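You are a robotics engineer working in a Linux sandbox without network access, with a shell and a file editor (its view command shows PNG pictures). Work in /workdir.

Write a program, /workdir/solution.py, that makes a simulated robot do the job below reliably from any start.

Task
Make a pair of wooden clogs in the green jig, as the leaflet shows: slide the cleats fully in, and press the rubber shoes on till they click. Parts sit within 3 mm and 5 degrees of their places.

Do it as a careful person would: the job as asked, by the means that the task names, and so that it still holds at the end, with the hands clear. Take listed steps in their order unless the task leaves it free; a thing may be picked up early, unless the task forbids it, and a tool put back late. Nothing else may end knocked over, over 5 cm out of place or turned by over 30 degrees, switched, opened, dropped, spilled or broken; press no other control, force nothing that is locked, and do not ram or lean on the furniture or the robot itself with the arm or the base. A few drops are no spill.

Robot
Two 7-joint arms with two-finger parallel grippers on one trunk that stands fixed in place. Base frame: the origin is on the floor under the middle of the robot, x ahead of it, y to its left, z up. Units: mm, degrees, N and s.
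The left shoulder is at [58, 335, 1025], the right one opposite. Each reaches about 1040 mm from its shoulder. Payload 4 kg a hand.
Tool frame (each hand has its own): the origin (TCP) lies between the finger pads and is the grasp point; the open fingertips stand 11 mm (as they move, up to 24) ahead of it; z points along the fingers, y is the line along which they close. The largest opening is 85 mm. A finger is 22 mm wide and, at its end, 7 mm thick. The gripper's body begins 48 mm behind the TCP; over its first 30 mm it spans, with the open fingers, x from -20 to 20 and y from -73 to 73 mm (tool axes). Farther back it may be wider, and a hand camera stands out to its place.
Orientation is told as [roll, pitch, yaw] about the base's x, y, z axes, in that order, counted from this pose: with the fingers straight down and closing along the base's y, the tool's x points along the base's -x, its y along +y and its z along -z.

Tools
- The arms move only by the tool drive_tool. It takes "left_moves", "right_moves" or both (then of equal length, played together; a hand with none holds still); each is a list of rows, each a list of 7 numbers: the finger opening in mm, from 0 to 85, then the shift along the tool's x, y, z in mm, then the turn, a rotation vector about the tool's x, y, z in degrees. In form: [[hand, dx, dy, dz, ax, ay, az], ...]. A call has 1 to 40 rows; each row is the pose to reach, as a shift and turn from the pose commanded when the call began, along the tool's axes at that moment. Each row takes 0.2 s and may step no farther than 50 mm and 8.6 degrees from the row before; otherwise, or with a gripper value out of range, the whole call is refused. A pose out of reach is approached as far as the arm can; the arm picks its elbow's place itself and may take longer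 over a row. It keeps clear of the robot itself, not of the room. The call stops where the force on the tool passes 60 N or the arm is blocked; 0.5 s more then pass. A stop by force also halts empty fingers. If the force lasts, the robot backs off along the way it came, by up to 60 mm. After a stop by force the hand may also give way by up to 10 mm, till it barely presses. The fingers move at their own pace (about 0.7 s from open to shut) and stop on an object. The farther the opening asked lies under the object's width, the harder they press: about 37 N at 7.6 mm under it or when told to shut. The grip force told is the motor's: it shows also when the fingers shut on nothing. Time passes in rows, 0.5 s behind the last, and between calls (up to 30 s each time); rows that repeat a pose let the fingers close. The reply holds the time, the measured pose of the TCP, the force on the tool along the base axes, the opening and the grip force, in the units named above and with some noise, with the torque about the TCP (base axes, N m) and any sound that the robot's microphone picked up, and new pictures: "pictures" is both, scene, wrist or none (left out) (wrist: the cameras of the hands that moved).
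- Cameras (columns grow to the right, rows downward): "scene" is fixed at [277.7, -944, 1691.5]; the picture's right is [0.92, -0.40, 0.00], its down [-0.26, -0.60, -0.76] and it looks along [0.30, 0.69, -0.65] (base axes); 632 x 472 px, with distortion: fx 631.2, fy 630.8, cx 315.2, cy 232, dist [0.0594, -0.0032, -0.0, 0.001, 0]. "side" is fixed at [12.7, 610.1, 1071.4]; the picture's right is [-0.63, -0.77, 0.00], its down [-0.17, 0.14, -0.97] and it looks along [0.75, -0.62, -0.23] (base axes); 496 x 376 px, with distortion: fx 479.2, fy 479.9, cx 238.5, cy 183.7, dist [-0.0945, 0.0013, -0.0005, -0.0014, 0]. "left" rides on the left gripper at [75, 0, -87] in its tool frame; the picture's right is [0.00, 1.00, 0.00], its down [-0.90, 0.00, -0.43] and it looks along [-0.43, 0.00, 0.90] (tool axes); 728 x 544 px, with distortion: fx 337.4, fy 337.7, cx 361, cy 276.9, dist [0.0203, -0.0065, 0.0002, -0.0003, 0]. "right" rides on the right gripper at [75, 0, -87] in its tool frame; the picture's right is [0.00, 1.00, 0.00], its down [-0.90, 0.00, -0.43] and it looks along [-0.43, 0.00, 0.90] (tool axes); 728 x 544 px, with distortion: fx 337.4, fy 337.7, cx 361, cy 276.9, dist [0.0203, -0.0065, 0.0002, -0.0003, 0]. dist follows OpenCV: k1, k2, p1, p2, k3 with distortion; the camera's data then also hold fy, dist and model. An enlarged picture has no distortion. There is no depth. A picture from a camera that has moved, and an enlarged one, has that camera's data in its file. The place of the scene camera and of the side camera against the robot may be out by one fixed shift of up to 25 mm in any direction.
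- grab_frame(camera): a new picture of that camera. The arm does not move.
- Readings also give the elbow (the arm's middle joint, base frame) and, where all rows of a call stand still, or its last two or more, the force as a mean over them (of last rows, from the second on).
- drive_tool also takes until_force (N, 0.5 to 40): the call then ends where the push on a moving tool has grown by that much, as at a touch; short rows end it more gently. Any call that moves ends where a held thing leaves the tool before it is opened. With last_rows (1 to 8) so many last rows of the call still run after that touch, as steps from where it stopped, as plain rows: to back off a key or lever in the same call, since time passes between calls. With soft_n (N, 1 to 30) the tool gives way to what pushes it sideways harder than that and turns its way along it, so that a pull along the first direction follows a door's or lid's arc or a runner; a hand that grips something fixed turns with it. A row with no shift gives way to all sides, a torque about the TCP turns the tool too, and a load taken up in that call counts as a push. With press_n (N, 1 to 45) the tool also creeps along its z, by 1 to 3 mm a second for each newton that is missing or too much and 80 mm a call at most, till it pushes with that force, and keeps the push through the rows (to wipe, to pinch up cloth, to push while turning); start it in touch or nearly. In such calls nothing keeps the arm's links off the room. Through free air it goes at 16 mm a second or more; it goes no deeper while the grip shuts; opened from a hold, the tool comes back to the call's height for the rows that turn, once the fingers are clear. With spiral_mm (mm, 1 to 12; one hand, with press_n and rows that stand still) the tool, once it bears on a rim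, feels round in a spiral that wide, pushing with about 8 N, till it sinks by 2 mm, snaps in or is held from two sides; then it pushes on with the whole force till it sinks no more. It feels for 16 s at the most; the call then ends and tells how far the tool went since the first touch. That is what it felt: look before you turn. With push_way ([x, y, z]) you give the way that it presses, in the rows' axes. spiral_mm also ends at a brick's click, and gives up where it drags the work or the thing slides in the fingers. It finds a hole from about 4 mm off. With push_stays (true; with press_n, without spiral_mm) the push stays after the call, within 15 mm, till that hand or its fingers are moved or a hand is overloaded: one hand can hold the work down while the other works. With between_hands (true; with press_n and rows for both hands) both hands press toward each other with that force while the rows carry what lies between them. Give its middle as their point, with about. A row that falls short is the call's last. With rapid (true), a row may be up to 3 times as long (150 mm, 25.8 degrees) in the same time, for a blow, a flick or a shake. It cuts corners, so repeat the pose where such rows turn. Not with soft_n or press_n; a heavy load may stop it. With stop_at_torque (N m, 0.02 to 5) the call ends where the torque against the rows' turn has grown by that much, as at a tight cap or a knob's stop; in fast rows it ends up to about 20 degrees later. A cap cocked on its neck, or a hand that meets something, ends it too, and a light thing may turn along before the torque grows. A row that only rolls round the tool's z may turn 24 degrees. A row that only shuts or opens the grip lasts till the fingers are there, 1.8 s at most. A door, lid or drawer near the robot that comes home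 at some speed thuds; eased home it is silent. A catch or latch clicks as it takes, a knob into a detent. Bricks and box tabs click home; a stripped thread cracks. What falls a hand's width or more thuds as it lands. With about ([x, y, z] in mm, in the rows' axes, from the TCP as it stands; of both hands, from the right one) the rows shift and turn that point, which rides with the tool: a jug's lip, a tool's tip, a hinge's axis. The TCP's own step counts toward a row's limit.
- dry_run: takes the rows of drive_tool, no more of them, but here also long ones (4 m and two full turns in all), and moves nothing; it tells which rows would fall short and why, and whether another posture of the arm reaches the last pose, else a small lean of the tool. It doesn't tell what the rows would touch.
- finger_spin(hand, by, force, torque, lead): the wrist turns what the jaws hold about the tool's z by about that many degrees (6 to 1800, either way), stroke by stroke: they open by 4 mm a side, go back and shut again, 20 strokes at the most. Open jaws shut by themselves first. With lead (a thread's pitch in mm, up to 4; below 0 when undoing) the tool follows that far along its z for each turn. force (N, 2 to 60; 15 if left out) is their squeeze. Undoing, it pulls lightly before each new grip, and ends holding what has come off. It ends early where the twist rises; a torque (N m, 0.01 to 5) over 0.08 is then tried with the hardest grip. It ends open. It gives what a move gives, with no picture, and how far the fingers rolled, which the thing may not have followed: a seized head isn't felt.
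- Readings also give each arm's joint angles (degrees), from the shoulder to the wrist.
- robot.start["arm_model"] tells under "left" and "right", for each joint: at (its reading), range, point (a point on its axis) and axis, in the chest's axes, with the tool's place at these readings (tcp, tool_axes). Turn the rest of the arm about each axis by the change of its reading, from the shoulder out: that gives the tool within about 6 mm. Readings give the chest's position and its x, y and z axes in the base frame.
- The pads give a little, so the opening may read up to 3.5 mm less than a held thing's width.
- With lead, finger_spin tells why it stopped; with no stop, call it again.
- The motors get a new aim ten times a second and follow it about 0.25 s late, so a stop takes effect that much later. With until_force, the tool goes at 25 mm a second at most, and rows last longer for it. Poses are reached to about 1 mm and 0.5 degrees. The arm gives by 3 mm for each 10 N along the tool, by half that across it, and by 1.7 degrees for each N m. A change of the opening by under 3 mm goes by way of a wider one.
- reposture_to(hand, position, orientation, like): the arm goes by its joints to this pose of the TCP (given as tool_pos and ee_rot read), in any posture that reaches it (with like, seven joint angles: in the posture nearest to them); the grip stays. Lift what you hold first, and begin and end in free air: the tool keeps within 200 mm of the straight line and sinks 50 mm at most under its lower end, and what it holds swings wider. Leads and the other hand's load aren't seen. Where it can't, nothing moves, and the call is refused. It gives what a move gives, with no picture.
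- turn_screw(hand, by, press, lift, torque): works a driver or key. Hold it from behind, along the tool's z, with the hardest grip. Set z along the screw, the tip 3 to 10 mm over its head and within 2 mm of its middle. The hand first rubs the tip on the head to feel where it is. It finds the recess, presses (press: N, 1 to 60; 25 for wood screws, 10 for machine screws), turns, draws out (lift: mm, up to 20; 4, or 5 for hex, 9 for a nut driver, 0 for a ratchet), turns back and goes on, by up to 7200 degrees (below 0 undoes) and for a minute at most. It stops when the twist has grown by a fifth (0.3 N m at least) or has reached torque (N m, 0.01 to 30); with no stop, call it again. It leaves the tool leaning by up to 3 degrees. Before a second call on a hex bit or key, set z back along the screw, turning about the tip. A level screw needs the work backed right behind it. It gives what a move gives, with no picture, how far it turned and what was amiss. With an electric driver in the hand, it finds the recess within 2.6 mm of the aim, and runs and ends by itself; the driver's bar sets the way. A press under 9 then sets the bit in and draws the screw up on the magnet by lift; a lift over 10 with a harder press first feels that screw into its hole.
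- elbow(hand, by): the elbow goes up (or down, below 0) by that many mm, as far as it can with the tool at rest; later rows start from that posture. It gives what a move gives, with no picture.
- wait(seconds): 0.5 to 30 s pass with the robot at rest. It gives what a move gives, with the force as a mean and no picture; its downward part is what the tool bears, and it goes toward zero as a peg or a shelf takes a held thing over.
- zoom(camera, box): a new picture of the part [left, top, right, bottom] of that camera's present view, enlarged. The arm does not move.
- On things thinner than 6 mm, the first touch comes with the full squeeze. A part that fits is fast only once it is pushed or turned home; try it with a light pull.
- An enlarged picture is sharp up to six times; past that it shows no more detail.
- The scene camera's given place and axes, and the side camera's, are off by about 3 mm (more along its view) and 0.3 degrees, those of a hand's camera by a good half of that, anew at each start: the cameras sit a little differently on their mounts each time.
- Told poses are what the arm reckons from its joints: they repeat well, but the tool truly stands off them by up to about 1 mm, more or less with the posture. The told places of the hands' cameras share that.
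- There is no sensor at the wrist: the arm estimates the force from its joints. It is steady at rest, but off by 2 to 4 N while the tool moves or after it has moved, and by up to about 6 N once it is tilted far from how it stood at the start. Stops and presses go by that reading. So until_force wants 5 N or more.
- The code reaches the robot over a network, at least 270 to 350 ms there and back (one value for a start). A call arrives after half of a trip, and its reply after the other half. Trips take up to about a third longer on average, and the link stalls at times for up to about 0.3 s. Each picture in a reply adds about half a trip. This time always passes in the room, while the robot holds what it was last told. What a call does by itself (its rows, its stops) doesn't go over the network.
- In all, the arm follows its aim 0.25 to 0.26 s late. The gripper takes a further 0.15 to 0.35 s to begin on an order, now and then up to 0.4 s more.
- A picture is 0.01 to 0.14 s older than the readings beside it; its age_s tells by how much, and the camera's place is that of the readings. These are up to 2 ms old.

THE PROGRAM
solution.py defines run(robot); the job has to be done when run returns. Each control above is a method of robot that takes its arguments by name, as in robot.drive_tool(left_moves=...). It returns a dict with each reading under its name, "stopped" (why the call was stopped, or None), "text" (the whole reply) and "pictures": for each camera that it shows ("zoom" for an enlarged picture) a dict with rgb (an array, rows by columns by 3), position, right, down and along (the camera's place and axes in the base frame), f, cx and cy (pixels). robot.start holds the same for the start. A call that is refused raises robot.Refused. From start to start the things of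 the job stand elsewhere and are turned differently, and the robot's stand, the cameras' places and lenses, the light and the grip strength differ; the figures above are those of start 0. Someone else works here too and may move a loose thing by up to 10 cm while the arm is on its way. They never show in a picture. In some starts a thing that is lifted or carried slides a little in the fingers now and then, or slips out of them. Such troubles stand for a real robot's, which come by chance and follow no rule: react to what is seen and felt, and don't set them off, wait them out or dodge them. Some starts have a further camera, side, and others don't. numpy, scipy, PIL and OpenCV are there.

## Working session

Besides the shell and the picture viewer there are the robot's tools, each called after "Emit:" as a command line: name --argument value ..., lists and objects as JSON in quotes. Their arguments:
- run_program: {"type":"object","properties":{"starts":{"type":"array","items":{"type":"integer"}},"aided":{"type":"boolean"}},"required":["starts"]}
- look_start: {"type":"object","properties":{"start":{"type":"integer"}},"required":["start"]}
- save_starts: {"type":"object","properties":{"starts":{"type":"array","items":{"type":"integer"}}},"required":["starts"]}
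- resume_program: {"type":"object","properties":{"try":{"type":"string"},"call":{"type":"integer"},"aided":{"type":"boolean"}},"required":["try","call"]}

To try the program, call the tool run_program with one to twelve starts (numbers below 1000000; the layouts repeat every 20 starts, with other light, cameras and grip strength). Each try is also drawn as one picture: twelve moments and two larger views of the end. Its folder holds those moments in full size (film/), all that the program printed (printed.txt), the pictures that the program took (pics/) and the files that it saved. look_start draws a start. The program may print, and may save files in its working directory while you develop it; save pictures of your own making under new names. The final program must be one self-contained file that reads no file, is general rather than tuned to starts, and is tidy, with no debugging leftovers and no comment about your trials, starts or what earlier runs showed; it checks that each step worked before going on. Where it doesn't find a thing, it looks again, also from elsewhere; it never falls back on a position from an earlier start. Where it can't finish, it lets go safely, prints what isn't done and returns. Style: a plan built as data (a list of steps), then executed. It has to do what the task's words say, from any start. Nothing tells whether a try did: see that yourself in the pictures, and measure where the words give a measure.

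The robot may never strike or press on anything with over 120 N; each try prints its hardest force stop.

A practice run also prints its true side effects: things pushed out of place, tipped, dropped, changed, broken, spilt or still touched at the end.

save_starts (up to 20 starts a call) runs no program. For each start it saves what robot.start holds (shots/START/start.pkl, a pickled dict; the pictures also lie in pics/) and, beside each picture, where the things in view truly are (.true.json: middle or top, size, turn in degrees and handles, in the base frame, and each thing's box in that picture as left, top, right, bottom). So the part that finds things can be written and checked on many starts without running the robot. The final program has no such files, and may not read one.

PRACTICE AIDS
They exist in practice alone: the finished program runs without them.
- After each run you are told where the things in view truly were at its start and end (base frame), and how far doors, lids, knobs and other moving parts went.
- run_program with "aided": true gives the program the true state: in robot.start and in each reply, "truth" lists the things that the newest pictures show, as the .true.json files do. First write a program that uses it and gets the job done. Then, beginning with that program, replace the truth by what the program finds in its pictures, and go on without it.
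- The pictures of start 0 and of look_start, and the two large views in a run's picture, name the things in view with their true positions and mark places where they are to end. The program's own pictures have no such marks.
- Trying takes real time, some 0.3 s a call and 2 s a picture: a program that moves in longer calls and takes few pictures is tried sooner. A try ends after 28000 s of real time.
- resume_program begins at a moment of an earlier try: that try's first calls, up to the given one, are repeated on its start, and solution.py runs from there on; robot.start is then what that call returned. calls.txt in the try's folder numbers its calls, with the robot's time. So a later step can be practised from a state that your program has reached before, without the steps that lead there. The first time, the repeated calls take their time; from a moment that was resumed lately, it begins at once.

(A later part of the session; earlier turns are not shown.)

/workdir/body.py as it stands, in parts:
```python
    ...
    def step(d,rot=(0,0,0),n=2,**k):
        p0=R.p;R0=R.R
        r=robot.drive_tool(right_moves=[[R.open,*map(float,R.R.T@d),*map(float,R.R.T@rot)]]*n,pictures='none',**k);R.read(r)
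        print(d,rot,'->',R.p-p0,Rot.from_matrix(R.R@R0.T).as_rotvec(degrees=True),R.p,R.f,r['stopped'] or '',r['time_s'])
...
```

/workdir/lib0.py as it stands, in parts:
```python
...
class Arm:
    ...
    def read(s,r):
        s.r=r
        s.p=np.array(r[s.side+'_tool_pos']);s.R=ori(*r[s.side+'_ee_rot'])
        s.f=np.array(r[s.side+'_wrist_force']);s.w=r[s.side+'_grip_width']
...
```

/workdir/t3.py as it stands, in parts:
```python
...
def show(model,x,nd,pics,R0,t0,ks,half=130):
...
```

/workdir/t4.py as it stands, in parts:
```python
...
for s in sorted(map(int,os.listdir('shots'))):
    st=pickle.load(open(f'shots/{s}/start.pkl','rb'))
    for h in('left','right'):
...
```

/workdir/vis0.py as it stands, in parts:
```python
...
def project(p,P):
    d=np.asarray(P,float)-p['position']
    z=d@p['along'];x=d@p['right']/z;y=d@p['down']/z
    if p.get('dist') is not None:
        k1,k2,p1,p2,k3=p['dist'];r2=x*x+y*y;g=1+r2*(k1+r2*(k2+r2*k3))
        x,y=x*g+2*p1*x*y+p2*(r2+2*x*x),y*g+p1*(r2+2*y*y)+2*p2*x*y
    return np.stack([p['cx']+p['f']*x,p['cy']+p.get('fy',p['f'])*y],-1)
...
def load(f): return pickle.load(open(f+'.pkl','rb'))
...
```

View /tmp/m.png

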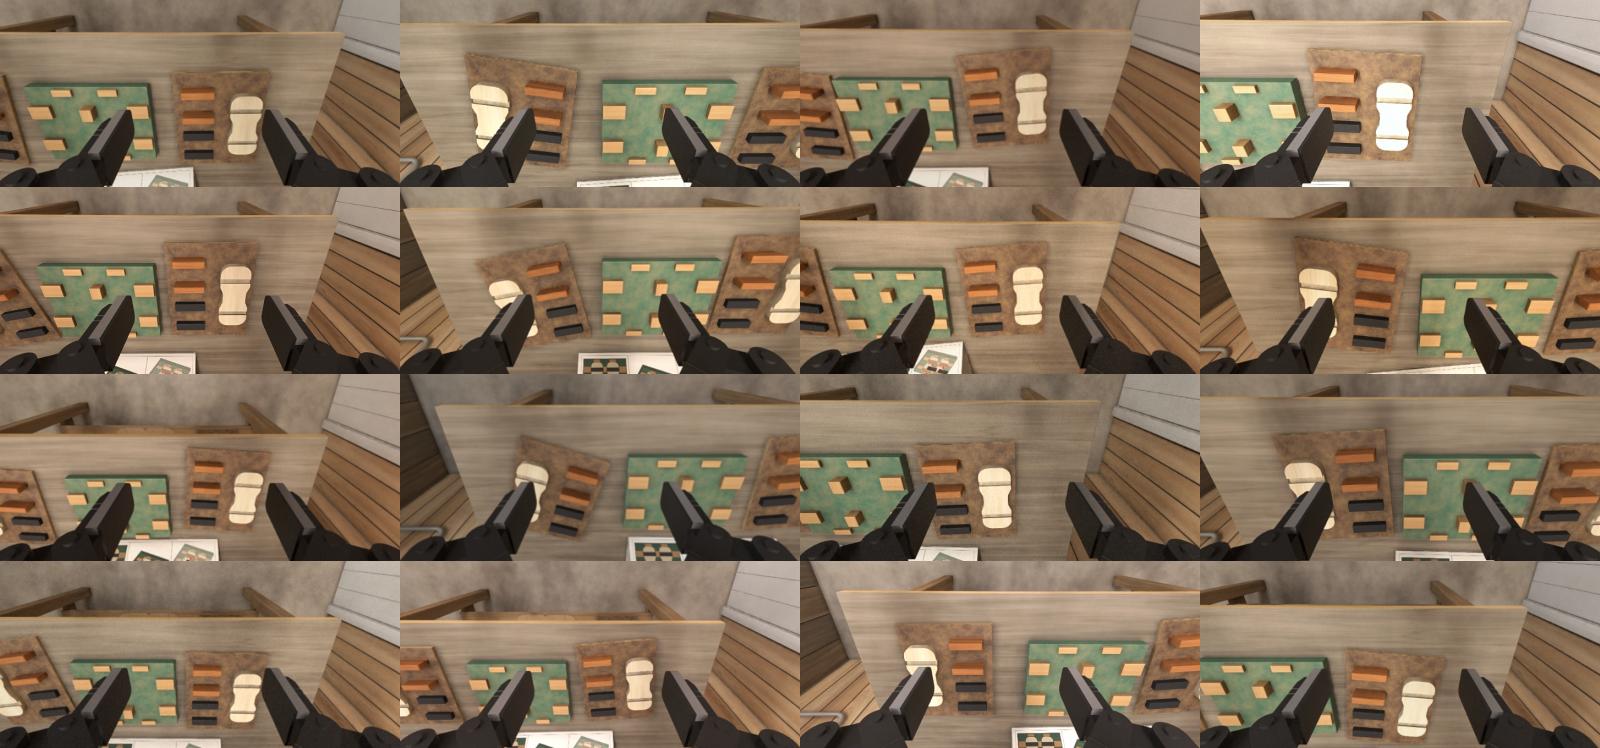

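```bash
mkdir -p /workdir/src; cd /workdir; cat > src/a_geom.py <<'E'
"""Assembles a pair of clogs in the green jig: soles in, cleats slid home, rubber shoes pressed on.

Everything is located by fitting 3-D edge models to the pictures of the hand cameras. The hands
work with the camera on the far side and lean toward the robot, so that a held part and its place
show in one picture. Poses are 4x4 matrices; units are mm, degrees and N.
"""
import cv2
import numpy as np
from scipy.spatial.transform import Rotation

X, Y, Z = np.eye(3)
inv = np.linalg.inv


# ---------------------------------------------------------------- poses

def shift(x=0.0, y=0.0, z=0.0):
    pose = np.eye(4)
    pose[:3, 3] = x, y, z
    return pose


def turn(rotvec):
    pose = np.eye(4)
    pose[:3, :3] = Rotation.from_rotvec(rotvec, degrees=True).as_matrix()
    return pose


def from_step(step):
    """The pose for a shift and a rotation vector."""
    return shift(*step[:3]) @ turn(step[3:])


def to_step(pose):
    return np.r_[pose[:3, 3], Rotation.from_matrix(pose[:3, :3]).as_rotvec(degrees=True)]


def apply(pose, points):
    return np.asarray(points, float) @ pose[:3, :3].T + pose[:3, 3]


def unit(vectors):
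    return vectors / np.maximum(np.linalg.norm(vectors, axis=-1, keepdims=True), 1e-9)


def dot(a, b):
    return (a * b).sum(-1)


# ---------------------------------------------------------------- shapes

def box(x0, x1, y0, y1, z0, z1):
    """A solid, as its pose and half sizes."""
    low, high = np.array([x0, y0, z0], float), np.array([x1, y1, z1], float)
    return shift(*(low + high) / 2), abs(high - low) / 2


def placed(pose, solids):
    return [(pose @ middle, half) for middle, half in solids]


def rectangle(x0, x1, y0, y1):
    (x0, x1), (y0, y1) = sorted((x0, x1)), sorted((y0, y1))
    return [(x0, y0), (x1, y0), (x1, y1), (x0, y1)]


def rim(outline, z, upper=90, lower=0, faint=False):
    """The edges of a counter-clockwise outline, between faces whose normals rise by these angles."""
    edges = []
    for a, b in zip(outline, [*outline[1:], outline[0]]):
        out = unit(np.array([b[1] - a[1], a[0] - b[0], 0.0]))
        normals = [out * np.cos(rise) + Z * np.sin(rise) for rise in np.radians([upper, lower])]
        edges.append((np.r_[a, z], np.r_[b, z], *normals, faint))
    return edges


class Shape:
    """Points along the edges of a thing, and the solids that it is made of."""

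    def __init__(self, edges, solids, spacing=2.5):
        rows = []
        for a, b, first, second, faint in edges:
            length = np.linalg.norm(b - a)
            inset = min(0.5, 2.0 / length)
            for k in np.linspace(inset, 1 - inset, max(1, round(length / spacing) - 1)):
                rows.append((a + k * (b - a), (b - a) / length, first, second, faint))
        self.points, self.ways, self.first, self.second, self.faint = map(np.array, zip(*rows))
        self.solids = solids


# The jig's frame lies on the table under its middle; x runs along the soles, y along the cleats.
PLATE_TOP, RUNWAY_TOP, END_STOP_TOP, CENTRE_STOP_TOP = 24.0, 34.0, 32.0, 46.0
NEST_Y, GROOVE_X = 47.6, 46.0
# A part's frame lies under its middle; the fingers close along its y.
SOLE_HEIGHT, GROOVE_FLOOR, CLEAT_HEIGHT, SHOE_HEIGHT = 16.0, 10.0, 32.0, 13.0


def jig_shape():
    blocks = [(-104.9, 104.9, -129.9, 129.9, 0, PLATE_TOP)]
    for i in (-1, 1):
        x = i * GROOVE_X
        blocks.append((x - 14.85, x + 14.85, -11.85, 11.85, PLATE_TOP, CENTRE_STOP_TOP))
        for j in (-1, 1):
            y = j * NEST_Y
            blocks.append((x - 15.85, x + 15.85, j * 83.4, j * 128.0, PLATE_TOP, RUNWAY_TOP))
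            blocks.append((i * 85.9, i * 100.8, y - 19.85, y + 19.85, PLATE_TOP, END_STOP_TOP))
    edges = [edge for block in blocks for edge in rim(rectangle(*block[:4]), block[5])]
    return Shape(edges, [box(*block) for block in blocks], spacing=4.0)


def sole_shape():
    arc = [(62.1 + 23 * np.cos(a), 12.1 + 23 * np.sin(a)) for a in np.radians(range(0, 91, 15))]
    end = [(51.9, -35.1), *[(x, -y) for x, y in arc[::-1]], *arc, (51.9, 35.1)]
    half = [(40.1, -35.1), (40.1, 35.1), (30, 35.1), (13.3, 27.85), (-13.3, 27.85), (-30, 35.1)]
    outlines = [end, [(-x, -y) for x, y in end], half + [(-x, -y) for x, y in half]]
    solids = [box(-76, 76, -28, 28, 0, SOLE_HEIGHT), box(-85, 85, -15, 15, 0, SOLE_HEIGHT),
              box(24, 69, -35, 35, 0, SOLE_HEIGHT), box(-69, -24, -35, 35, 0, SOLE_HEIGHT)]
    return Shape([edge for outline in outlines for edge in rim(outline, SOLE_HEIGHT)], solids)


def cleat_shape():
    edges = (rim(rectangle(-8, 8, -35, 35), CLEAT_HEIGHT - 1.5, 45, 0)
             + rim(rectangle(-6.5, 6.5, -33.5, 33.5), CLEAT_HEIGHT, 90, 45, faint=True)
             + rim(rectangle(-7.8, 7.8, -35, 35), 0.3, 0, -90))
    return Shape(edges, [box(-8, 8, -35, 35, 0, CLEAT_HEIGHT)], spacing=2.0)


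def shoe_shape():
    outline = rectangle(-10.8, 10.8, -37.8, 37.8)
    edges = rim(outline, SHOE_HEIGHT - 0.2) + rim(outline, 0.3, 0, -90)
    return Shape(edges, [box(-11, 11, -38, 38, 0, SHOE_HEIGHT)], spacing=2.0)


JIG, SOLE, CLEAT, SHOE = jig_shape(), sole_shape(), cleat_shape(), shoe_shape()


# ---------------------------------------------------------------- the gripper, in the tool frame

FULLY_OPEN = 85.0
CAMERA_MOUNT = np.array([[0, -0.9029, -0.4299, 75.0], [1, 0, 0, 0],
                         [0, -0.4299, 0.9029, -87.0], [0, 0, 0, 1]])


def fingertip(opening):
    """How far the fingertips stand ahead of the TCP: they swing forward as they close."""
    sine = 0.643 - (FULLY_OPEN - opening) / 114.3
    return 11.0 + 57.15 * (np.sqrt(1 - sine * sine) - 0.766)


def link(a, b, width, thickness):
    """A bar between two points (y, z) of the fingers' plane."""
    (y0, z0), (y1, z1) = a, b
    pose = shift(0, (y0 + y1) / 2, (z0 + z1) / 2) @ turn(X * np.degrees(np.arctan2(y0 - y1, z1 - z0)))
    return pose, np.array([width, thickness, np.hypot(y1 - y0, z1 - z0) + thickness]) / 2


def gripper_solids(opening):
    inner, tip = opening / 2, fingertip(opening)
    finger = [box(-11, 11, inner, inner + 7.5, tip - 38, tip),
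              box(-8, 8, inner + 7, inner + 14, tip - 45, tip - 12),
              link((inner + 8, tip - 44), (inner + 25, tip - 50), 27, 13),
              link((inner + 7, tip - 45), (12.7, -78), 39, 12),
              link((inner + 25, tip - 50), (inner * 0.6 + 38, -88), 27, 12)]
    return finger + placed(turn(Z * 180), finger) + [box(-37, 37, -38, 38, -140, -67)]


def pads_shape():
    """The edges of the open finger pads that the hand camera sees."""
    inner, tip = FULLY_OPEN / 2, fingertip(FULLY_OPEN)
    edges = []
    for j in (-1, 1):
        lines = [((-6, inner, tip), (6, inner, tip), -j * Y, Z),
                 ((-11, inner, tip - 32), (-11, inner, tip - 6), -j * Y, -X),
                 ((10, inner + 0.5, tip - 1.2), (10, inner + 7, tip - 1.2), X, Z)]
        edges += [(np.multiply(a, (1, j, 1)), np.multiply(b, (1, j, 1)), *normals, False)
                  for a, b, *normals in lines]
    return Shape(edges, [], spacing=0.7)


PADS = pads_shape()
E
cat > t5.py <<'E'
exec(open('src/a_geom.py').read())
from vis0 import project,load
from PIL import Image
import itertools,pickle
def overlay(p,w):
    im=p['rgb'].copy()
    q=dict(p,position=CAMERA_MOUNT[:3,3],right=CAMERA_MOUNT[:3,0],down=CAMERA_MOUNT[:3,1],along=CAMERA_MOUNT[:3,2],dist=None)
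    for T,h in gripper_solids(w):
        P=apply(T,np.array(list(itertools.product((-1,1),repeat=3)))*h)
        P=P[(P-q['position'])@q['along']>3]
        cv2.polylines(im,[cv2.convexHull(project(q,P).astype(np.int32))],True,(0,255,255),1)
    if w==85:
        for u in project(q,PADS.points): im[int(u[1]+.5),int(u[0]+.5)]=(255,0,0)
    return im[280:]
ims=[overlay(load('runs/006_start7/'+n),w) for n,w in(('r2',85),('w70',70.6),('w55',55.4),('w0',0))]
Image.fromarray(np.vstack([np.hstack(ims[:2]),np.hstack(ims[2:])])).save('/tmp/m.png')
E
python3 t5.py
```

```text
(no output)
```

View /tmp/m.png

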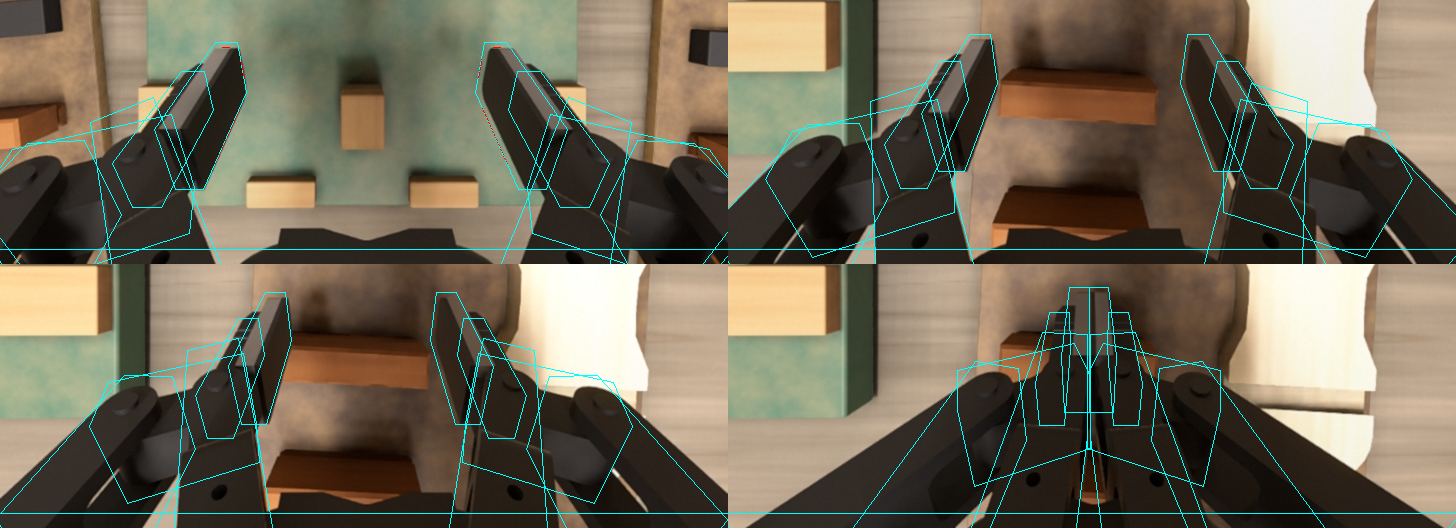

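```bash
cd /workdir; python3 - <<'E'
s=open('src/a_geom.py').read()
s=s.replace("(inner + 25, tip - 50), 27, 13)","(inner + 25, tip - 50), 17, 12)").replace("[box(-37, 37, -38, 38, -140, -67)]","[box(-37, 37, -22, 22, -140, -61)]")
open('src/a_geom.py','w').write(s)
E
cat > src/b_vision.py <<'E'


# ---------------------------------------------------------------- pictures

def hidden(points, eye, solids, margin):
    """Which points have a solid, grown by the margin, between them and the eye."""
    mask = np.zeros(len(points), bool)
    for pose, half in solids:
        start = (points - pose[:3, 3]) @ pose[:3, :3]
        way = (eye - pose[:3, 3]) @ pose[:3, :3] - start
        way[abs(way) < 1e-9] = 1e-9
        a, b = (-half - margin - start) / way, (half + margin - start) / way
        mask |= np.maximum(np.minimum(a, b).max(1), 0) < np.minimum(np.maximum(a, b).min(1), 1)
    return mask


class Fit:
    """A fitted pose, the share of its visible edges that the picture bears out, and their number."""

    def __init__(self, pose, support, count):
        self.pose, self.support, self.count = pose, support, count

    def good(self, support=0.65, count=25):
        return self.support >= support and self.count >= count


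class View:
    """A picture of a hand camera, with the camera's pose and the gripper that stands in its way."""

    def __init__(self, picture, camera, gripper):
        self.image = picture["rgb"].astype(np.float32)
        self.camera, self.eye, self.gripper = camera, camera[:3, 3], gripper
        self.focal = np.array([picture["f"], picture.get("fy", picture["f"])])
        self.centre = np.array([picture["cx"], picture["cy"]])
        self.distortion = picture.get("dist", np.zeros(5))
        self.size = np.array(self.image.shape[1::-1])

    def project(self, points):
        local = (points - self.eye) @ self.camera[:3, :3]
        x, y = np.moveaxis(local[..., :2] / np.maximum(local[..., 2:], 1.0), -1, 0).clip(-2, 2)
        k1, k2, p1, p2, k3 = self.distortion
        r2 = x * x + y * y
        radial = 1 + r2 * (k1 + r2 * (k2 + r2 * k3))
        bent = [x * radial + 2 * p1 * x * y + p2 * (r2 + 2 * x * x),
                y * radial + 2 * p2 * x * y + p1 * (r2 + 2 * y * y)]
        return np.stack(bent, -1) * self.focal + self.centre

    def colours(self, pixels):
        """The colours at a grid of pixel positions."""
        pixels = pixels.astype(np.float32)
        return cv2.remap(self.image, pixels[..., 0], pixels[..., 1], cv2.INTER_CUBIC,
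                         borderMode=cv2.BORDER_REPLICATE).clip(0, 255)

    def in_frame(self, pixels):
        return ((pixels > 4) & (pixels < self.size - 5)).all(-1)

    def shows(self, points, solids=(), margin=1.5):
        return self.in_frame(self.project(points)) & ~hidden(points, self.eye, [*self.gripper, *solids], margin)

    def edge_points(self, shape, pose, solids=(), margin=1.5):
        """The visible edge points of a shape: where they are, their pixels, and the edges' normals there."""
        points = apply(pose, shape.points)
        sight = unit(self.eye - points) @ pose[:3, :3]
        facing = np.sort([dot(shape.first, sight), dot(shape.second, sight)], axis=0)
        near = np.linalg.norm(self.eye - points, axis=1) < 0.55 * self.focal[0]
        # An edge is left out where the one beside it would blur into it.
        clear = np.where(shape.second[:, 2] < -0.5, facing[1] > 0.15, facing[1] > 0) & (near | ~shape.faint)
        keep = np.flatnonzero(clear)
        keep = keep[self.shows(points[keep], solids, margin)]
        if len(shape.solids) > 1:
            keep = keep[~hidden(points[keep], self.eye, placed(pose, shape.solids), -0.4)]
        points = points[keep]
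        pixels = self.project(points)
        along = unit(self.project(points + 0.2 * shape.ways[keep] @ pose[:3, :3].T) - pixels)
        return points, pixels, along[:, ::-1] * (1, -1)

    def nearest_edges(self, pixels, normals, reach):
        """How far along each normal the picture's edge lies, and whether there is one."""
        steps = np.arange(-reach - 1.5, reach + 1.6, 0.25)
        lines = pixels[:, None] + steps[:, None] * normals[:, None]
        along = normals[:, None, ::-1] * (1, -1)
        profile = sum(self.colours(lines + k * along) for k in (-2, -0.7, 0.7, 2)) / 4
        slope = np.linalg.norm(profile[:, 6:] - profile[:, :-6], axis=2)
        level = profile[:, 3:-3].mean(2)
        before, here, after = slope[:, :-2], slope[:, 1:-1], slope[:, 2:]
        steps = steps[4:-4]
        peaks = (here >= before) & (here > after) & (here > 3 + 0.03 * level[:, 1:-1])
        merit = peaks * np.sqrt(here) * np.exp(-(steps / reach) ** 2)
        rows, best = np.arange(len(pixels)), merit.argmax(1)
        a, b, c = before[rows, best], here[rows, best], after[rows, best]
        return steps[best] + 0.125 * np.clip((a - c) / np.minimum(a - 2 * b + c, -1e-6), -2, 2), merit.max(1) > 0

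    def fit(self, shape, start, spread, solids=(), margin=1.5, reaches=(7, 5, 3, 2, 1.5), prior=None):
        """Moves a shape onto the picture's edges.

        spread is how far the pose may be from the prior (else the start), along and about its axes.
        """
        pose, prior = start, start if prior is None else prior
        stiffness = 1 / np.array(spread, float) ** 2
        for reach in reaches:
            points, pixels, normals = self.edge_points(shape, pose, solids, margin)
            if len(points) < 6:
                return Fit(pose, 0.0, 0)
            offsets, found = self.nearest_edges(pixels, normals, reach)
            own = apply(inv(pose), points)
            slopes = np.stack([dot(self.project(apply(pose @ from_step(0.01 * step), own)) - pixels, normals)
                               for step in np.eye(6)], 1) / 0.01
            away, step = to_step(inv(prior) @ pose), np.zeros(6)
            for scale in (0.6, 0.4, 0.25, 0.25):
                weights = found / (1 + ((offsets - slopes @ step) / (scale * reach)) ** 2)
                weighted = slopes.T * weights
                step = np.linalg.solve(weighted @ slopes + np.diag(stiffness), weighted @ offsets - stiffness * away)
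            pose = pose @ from_step(step)
        return Fit(pose, np.mean(found & (abs(offsets - slopes @ step) < 0.8)), len(points))
E
cat > dev.py <<'E'
import pickle,json,os,sys,glob
from PIL import Image
for f in sorted(glob.glob('/workdir/src/[a-y]_*.py')): exec(compile(open(f).read(),f,'exec'))
np.set_printoptions(precision=2,suppress=True,linewidth=200)
def draw(view,items,scale=2):
    im=cv2.resize(view.image.astype(np.uint8),None,fx=scale,fy=scale,interpolation=cv2.INTER_CUBIC)
    for shape,pose,*rest in items:
        P,uv,n=view.edge_points(shape,pose,*rest)
        if not len(P): continue
        off,found=view.nearest_edges(uv,n,1.5)
        for u,ok in zip(uv,found&(abs(off)<.8)): cv2.circle(im,tuple(((u+.5)*scale-.5).round().astype(int)),1,(0,0,255) if ok else (255,0,0),-1)
    return im
E
cat > t6.py <<'E'
from dev import *
res=[];offs=[]
for s in sorted(map(int,os.listdir('shots'))):
    st=pickle.load(open(f'shots/{s}/start.pkl','rb'))
    for h in('left','right'):
        v=View(st['pictures'][h],CAMERA_MOUNT,[])
        f=v.fit(PADS,np.eye(4),[3,3,3,.01,.01,.15],reaches=(9,7,5,3,2,1.5))
        res.append([*to_step(f.pose),f.support,f.count])
        P,uv,n=v.edge_points(PADS,f.pose);offs.append(v.nearest_edges(uv,n,2)[0])
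    if s<20: print(st['left_joint angles'][6],st['right_joint angles'][6],end='; ')
res=np.array(res);print();print(res.mean(0),res.std(0),res.min(0),res.max(0),sep='\n')
print(np.median(offs,0)[::3]);print(np.std(offs,0)[::3])
for r,ns in(('006_start7',('r1','r2','r3','r4','r7','r8','l1','l2','l3','l4')),):
    for n in ns:
        v=View(pickle.load(open(f'runs/{r}/{n}.pkl','rb')),CAMERA_MOUNT,[]);f=v.fit(PADS,np.eye(4),[3,3,3,.01,.01,.15],reaches=(9,7,5,3,2,1.5));print(n,to_step(f.pose),f.support)
E
python3 t6.py
```

```text
146.1 140.1; 163.7 -132.7; 153.4 -138.5; 156.0 141.9; 146.6 -138.2; 163.9 -133.1; 159.5 141.2; 152.6 143.3; 155.0 -131.6; 162.8 -132.6; 152.5 143.8; 150.3 140.0; 134.3 142.8; 144.7 141.8; 161.4 140.8; -132.9 -137.8; 157.0 141.3; 144.7 142.5; 151.6 138.5; 157.2 -133.8; 
[  0.54  -0.27   0.28   0.    -0.    -0.01   0.89 120.  ]
[1.34 1.08 2.03 0.   0.   0.06 0.04 0.  ]
[ -2.27  -2.76  -5.12  -0.    -0.    -0.15   0.79 120.  ]
[  3.78   1.69   4.19   0.     0.     0.28   1.   120.  ]
[-0.08 -0.08 -0.09 -0.1  -0.08 -0.07  0.   -0.01  0.03  0.    0.03  0.05  0.05  0.07  0.08  0.09  0.09  0.13  1.19  1.12  0.15  0.12  0.09  0.09  0.12  0.12 -0.04 -0.05 -0.05 -0.05 -0.05 -0.04 -0.06
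 -0.05 -0.06 -0.06 -0.05 -0.04 -1.36 -1.21]
[0.29 0.34 0.39 0.38 0.35 0.3  0.12 0.1  0.1  0.09 0.08 0.09 0.08 0.09 0.13 0.08 0.08 0.19 1.03 0.96 0.34 0.34 0.33 0.33 0.34 0.35 0.12 0.12 0.11 0.1  0.09 0.09 0.09 0.09 0.12 0.09 0.09 0.09 0.68
 0.71]
r1 [ 1.45  0.96 -1.52 -0.   -0.    0.04] 0.8666666666666667
r2 [ 1.44  0.96 -1.42 -0.   -0.    0.04] 0.8666666666666667
r3 [ 1.4   0.96 -1.37 -0.   -0.    0.01] 0.8916666666666667
r4 [ 1.44  0.96 -1.39 -0.   -0.    0.04] 0.8666666666666667
r7 [ 1.46  0.89 -1.11  0.    0.   -0.06] 0.9583333333333334
r8 [ 1.34  0.96 -1.41  0.   -0.   -0.01] 0.8833333333333333
l1 [ 0.06 -0.01  0.28 -0.    0.    0.04] 0.9333333333333333
l2 [ 0.17  0.03  0.17 -0.    0.    0.07] 0.8666666666666667
l3 [ 0.13 -0.    0.23 -0.    0.   -0.  ] 0.925
l4 [ 0.09  0.03  0.21 -0.   -0.    0.03] 0.8583333333333333
```

```bash
cd /workdir; python3 - <<'E'
s=open('src/a_geom.py').read()
s=s.replace("((10, inner + 0.5, tip - 1.2), (10, inner + 7, tip - 1.2), X, Z)","((9.6, inner - 0.5, tip - 1.5), (9.6, inner + 8, tip - 1.5), X, Z)")
open('src/a_geom.py','w').write(s)
E
python3 t6.py | tail -19 | head -9; cat > t7.py <<'E'
from dev import *
o=[]
for s,h in((0,'left'),(3,'right'),(5,'left'),(9,'right')):
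    st=pickle.load(open(f'shots/{s}/start.pkl','rb'))
    v=View(st['pictures'][h],CAMERA_MOUNT,[])
    f=v.fit(PADS,np.eye(4),[3,3,3,.01,.01,.15],reaches=(9,7,5,3,2,1.5))
    im=draw(v,[(PADS,f.pose)],4);o.append(np.hstack([im[1260:1840,800:1010],im[1260:1840,1900:2110]]))
Image.fromarray(np.hstack(o)).save('/tmp/m.png')
E
python3 t7.py
```

```text
146.1 140.1; 163.7 -132.7; 153.4 -138.5; 156.0 141.9; 146.6 -138.2; 163.9 -133.1; 159.5 141.2; 152.6 143.3; 155.0 -131.6; 162.8 -132.6; 152.5 143.8; 150.3 140.0; 134.3 142.8; 144.7 141.8; 161.4 140.8; -132.9 -137.8; 157.0 141.3; 144.7 142.5; 151.6 138.5; 157.2 -133.8; 
[  0.56  -0.27   0.34   0.    -0.    -0.01   0.99 126.  ]
[1.33 1.08 2.1  0.   0.   0.09 0.02 0.  ]
[ -2.24  -2.75  -5.08  -0.    -0.    -0.24   0.86 126.  ]
[  3.79   1.61   4.55   0.     0.     0.18   1.   126.  ]
[ 0.   -0.01 -0.02 -0.02 -0.01  0.01 -0.06 -0.04 -0.02 -0.03  0.    0.02  0.02  0.02  0.04  0.06  0.07  0.09  0.19 -0.05 -0.07  0.07  0.04  0.06  0.05  0.07  0.06 -0.   -0.03 -0.02 -0.02 -0.03 -0.02
 -0.02 -0.03 -0.04 -0.04 -0.03 -0.03 -0.19  0.02  0.03]
[0.28 0.3  0.38 0.35 0.34 0.34 0.12 0.11 0.1  0.1  0.08 0.09 0.09 0.09 0.14 0.08 0.08 0.18 0.28 0.31 0.38 0.13 0.13 0.12 0.13 0.13 0.12 0.14 0.22 0.14 0.19 0.08 0.07 0.08 0.09 0.09 0.08 0.07 0.08
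 0.23 0.17 0.21]
```

View /tmp/m.png

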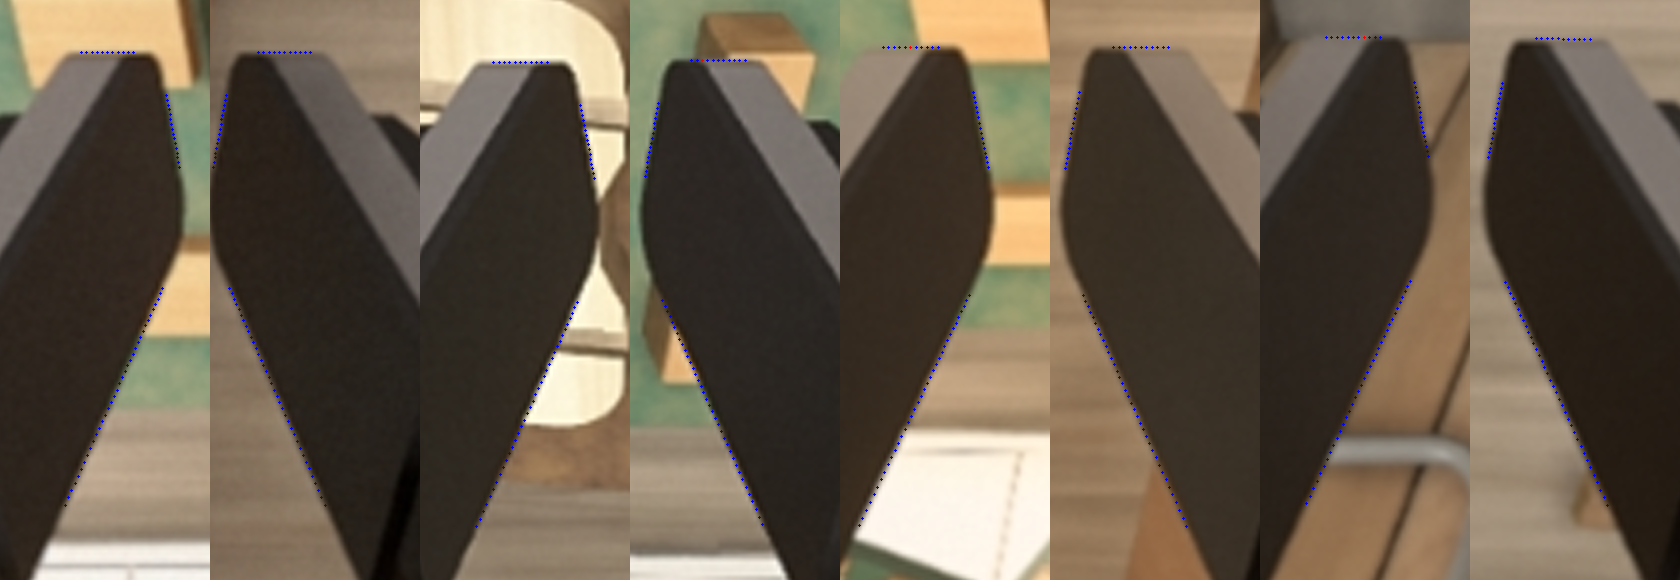

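```bash
cd /workdir; cat >> src/b_vision.py <<'E'

    def tints(self, colours, table):
        """Brightness, redness and yellowness against the table's colour, on a log scale."""
        red, green, blue = np.moveaxis(np.log((colours + 8) / (table + 8)), -1, 0)
        return green, red - green, green - blue

    def plane(self, centre, radius, scale):
        """The picture laid on a level plane: its points, their colours, and which of them show."""
        steps = np.arange(-radius, radius + scale / 2, scale)
        points = np.stack([*np.meshgrid(steps, steps, indexing="ij"), np.zeros((len(steps),) * 2)], -1) + centre
        shown = self.shows(points.reshape(-1, 3), margin=2.5).reshape(points.shape[:2])
        return points, self.colours(self.project(points)), shown

    def search(self, shape, height, centre, radius, likeness, most=4, scale=1.5):
        """Rough level poses of a shape near the centre, by its edges at this height and by its colour."""
        points, colours, shown = self.plane(centre + Z * height, radius, scale)
        smooth = cv2.GaussianBlur(np.log(colours + 25), (0, 0), 0.7)
        down, across = np.gradient(smooth, axis=(0, 1))
        edge = ((down + 1j * across) ** 2).sum(-1)
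        edge *= shown * np.minimum(np.sqrt(abs(edge)) / 0.08, 1) / (abs(edge) + 1e-9)
        maps = [cv2.GaussianBlur(part.astype(np.float32), (0, 0), 0.8) for part in (edge.real, edge.imag)]
        like = (likeness(colours) * shown).astype(np.float32)
        chosen = (abs(shape.points[:, 2] - height) < 2) & ~shape.faint
        outline, ways = shape.points[chosen], shape.ways[chosen]
        span = np.linalg.norm(outline[:, :2], axis=1).max()
        half, yaws, scores = int(span / scale) + 2, np.arange(-90, 90, min(5.0, 250 / span)), []
        for yaw in yaws:
            cells = (apply(turn(Z * yaw), outline)[:, :2] / scale).round().astype(np.int32) + half
            normals = -(apply(turn(Z * yaw), ways) @ (1, 1j, 0)) ** 2
            kernel, inside = np.zeros((2 * half + 1,) * 2, complex), np.zeros((2 * half + 1,) * 2, np.float32)
            np.add.at(kernel, tuple(cells.T), normals / len(cells))
            cv2.fillConvexPoly(inside, cv2.convexHull(cells[:, ::-1].copy()), 1.0)
            match = [cv2.filter2D(image, -1, weights.astype(np.float32), borderType=cv2.BORDER_CONSTANT)
                     for image, weights in zip([*maps, like], (kernel.real, kernel.imag, inside / inside.sum()))]
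            scores.append((match[0] + match[1]) * match[2])
        scores, poses = np.array(scores), []
        while len(poses) < most and scores.max() > 0.1:
            k, i, j = np.unravel_index(scores.argmax(), scores.shape)
            poses.append(shift(*points[i, j] - Z * height) @ turn(Z * yaws[k]))
            scores[:, np.linalg.norm(points - points[i, j], axis=-1) < 12] = 0
        return poses


def ramp(value, low, high):
    return np.clip((value - low) / (high - low), 0, 1)


def greenness(colours):
    red, green, blue = np.moveaxis(np.log(colours + 8), -1, 0)
    return ramp(green - red, -0.03, 0.03) * ramp(green - blue, 0.0, 0.08)


def find_jig(view):
    """The jig's pose from one picture: the largest green patch gives its distance by its known size."""
    green = cv2.morphologyEx((greenness(cv2.blur(view.image, (5, 5))) > 0.5).astype(np.uint8),
                             cv2.MORPH_OPEN, np.ones((5, 5), np.uint8))
    patches = cv2.findContours(green, cv2.RETR_EXTERNAL, cv2.CHAIN_APPROX_SIMPLE)[0]
    for patch in sorted(patches, key=cv2.contourArea, reverse=True)[:3]:
        pixels = cv2.convexHull(patch)[:, 0]
        rays = np.c_[(pixels - view.centre) / view.focal, np.ones(len(pixels))] @ view.camera[:3, :3].T
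        if len(rays) < 4 or rays[:, 2].max() > -0.2:
            continue
        middle, sides, _ = cv2.minAreaRect((rays[:, :2] / -rays[:, 2:]).astype(np.float32))
        depth = np.sqrt(JIG.solids[0][1][:2].prod() * 4 / np.prod(sides))
        centre = view.eye + depth * np.r_[middle, -1] - Z * PLATE_TOP
        for start in view.search(JIG, RUNWAY_TOP, centre, 190, lambda colours: greenness(colours), most=2):
            fit = view.fit(JIG, start, (20, 20, 20, 0.2, 0.2, 5), reaches=(10, 8, 5, 3, 2, 1.5))
            if fit.good(0.75, 250):
                return fit.pose
    return None


def table_colour(view, jig):
    """The colour of the bare table round the jig, which tells the camera's colour cast."""
    _, colours, shown = view.plane(jig[:3, 3] - X * 135, 120, 4.0)
    strip = colours[27:34][shown[27:34]]
    return np.median(strip, axis=0)


def sole_likeness(light, red, yellow):
    return ramp(light, -0.15, 0.1) * ramp(red, 0.12, 0.06) * ramp(yellow, 0.17, 0.11)


def cleat_likeness(light, red, yellow):
    return ramp(red + yellow, 0.33, 0.45)


def shoe_likeness(light, red, yellow):
    return ramp(light, -0.35, -0.6) * ramp(red + yellow, 0.15, 0.03)
E
cat > t8.py <<'E'
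from dev import *
import time
def mk(f):
    p=pickle.load(open(f+'.pkl','rb'));C=np.eye(4);C[:3,:]=np.c_[p['right'],p['down'],p['along'],p['position']]
    u,_,v=np.linalg.svd(C[:3,:3]);C[:3,:3]=u@v
    return View(p,C,placed(C@inv(CAMERA_MOUNT),gripper_solids(85)))
v=mk('runs/006_start7/r1');t=time.time();J=find_jig(v);print(to_step(J),time.time()-t)
ims=[draw(v,[(JIG,J)],1)]
tb=table_colour(v,J);print(tb)
for n,c in(('r7',[680,-300,749]),('l1',[700,270,749])):
    v=mk('runs/006_start7/'+n);it=[]
    for sh,h,lk in((SOLE,16,sole_likeness),(CLEAT,31,cleat_likeness),(SHOE,13,shoe_likeness)):
        t=time.time()
        for P in v.search(sh,h,np.array(c),250,lambda c:lk(*v.tints(c,tb))):
            f=v.fit(sh,P,(5,5,5,.3,.3,5),reaches=(4,3,2,1.5));print(h,to_step(P),to_step(f.pose),round(f.support,2),f.count);it.append((sh,f.pose))
        print(time.time()-t)
    ims.append(draw(v,it,1))
Image.fromarray(np.hstack(ims)).save('/tmp/m.png')
E
python3 t8.py
```

```text
[707.97 -21.28 740.52   0.13  -0.02  -0.04] 1.1301689147949219
[156.37 137.92 116.37]
16 [ 659.5  -374.5   749.      0.      0.     -2.88] [ 659.53 -374.48  751.22   -0.06   -0.07   -3.14] 0.99 198
16 [ 659.5  -386.5   749.      0.      0.      0.02] [ 658.9  -387.19  750.85    0.02    0.02   -2.62] 0.68 185
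16 [ 751.   -382.    749.      0.      0.     -5.79] [ 751.31 -380.07  751.13   -0.03   -0.03   -3.39] 0.46 218
16 [ 659.5  -362.5   749.      0.      0.     -2.88] [ 660.11 -362.82  751.      0.01   -0.02   -2.86] 0.58 218
0.8128721714019775
31 [ 634. -265.  749.    0.    0.   -5.] [ 633.31 -264.63  750.12    0.      0.01   -3.29] 0.94 82
31 [ 571. -262.  749.    0.    0.   -5.] [ 570.73 -261.57  751.3     0.02    0.13   -3.25] 1.0 116
31 [ 583.  -263.5  749.     0.     0.     0. ] [ 580.65 -262.1   743.97   -0.01    0.02    2.58] 0.44 116
31 [ 569.5 -274.   749.     0.     0.    -5. ] [ 569.71 -271.22  749.95    0.      0.1    -3.28] 0.8 116
0.6902134418487549
13 [ 697.  -269.5  749.     0.     0.    -5. ] [ 696.31 -268.73  752.01   -0.01   -0.01   -3.15] 1.0 94
13 [ 758.5 -272.5  749.     0.     0.    -5. ] [ 759.66 -271.84  749.57    0.02   -0.09   -3.12] 0.98 131
13 [ 775.  -152.5  749.     0.     0.   -90. ] [ 778.7  -148.82  741.7    -0.06   -0.03  -88.65] 0.39 141
13 [ 737.5 -152.5  749.     0.     0.   -90. ] [ 738.31 -150.03  744.11   -0.07   -0.05  -91.48] 0.37 131
0.7177441120147705
16 [673.5  314.   749.     0.     0.     5.83] [673.38 314.93 748.37   0.    -0.06   5.14] 1.0 218
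16 [672.   326.   749.     0.     0.     5.83] [672.25 326.99 747.96  -0.01  -0.03   5.08] 0.61 218
16 [675.   302.   749.     0.     0.     5.83] [674.27 304.59 748.04   0.    -0.02   5.07] 0.54 218
16 [661.5  314.   749.     0.     0.     5.83] [661.58 313.81 747.44  -0.01  -0.02   5.17] 0.4 218
0.8283669948577881
31 [603. 209. 749.   0.   0.   0.] [603.12 208.68 749.78  -0.01   0.01   0.23] 0.59 93
31 [603.  225.5 749.    0.    0.    0. ] [602.96 227.38 749.35  -0.01  -0.    -0.24] 0.47 115
31 [604.5 197.  749.    0.    0.    0. ] [606.84 197.91 751.65   0.02   0.01   4.89] 0.53 74
31 [652.5 209.  749.    0.    0.    5. ] [651.04 208.26 748.81  -0.01   0.06   4.9 ] 0.87 70
0.707850456237793
13 [774. 119. 749.   0.   0. -90.] [775.15 116.07 743.66   0.03   0.05 -88.08] 0.39 131
13 [775.5 218.  749.    0.    0.    5. ] [775.05 218.98 754.89   0.03  -0.03   5.17] 0.89 104
13 [729. 119. 749.   0.   0. -90.] [728.57 116.22 744.08   0.07   0.06 -92.42] 0.31 131
13 [717. 119. 749.   0.   0. -90.] [715.17 117.55 745.35   0.06   0.06 -92.65] 0.34 131
0.7605240345001221
```

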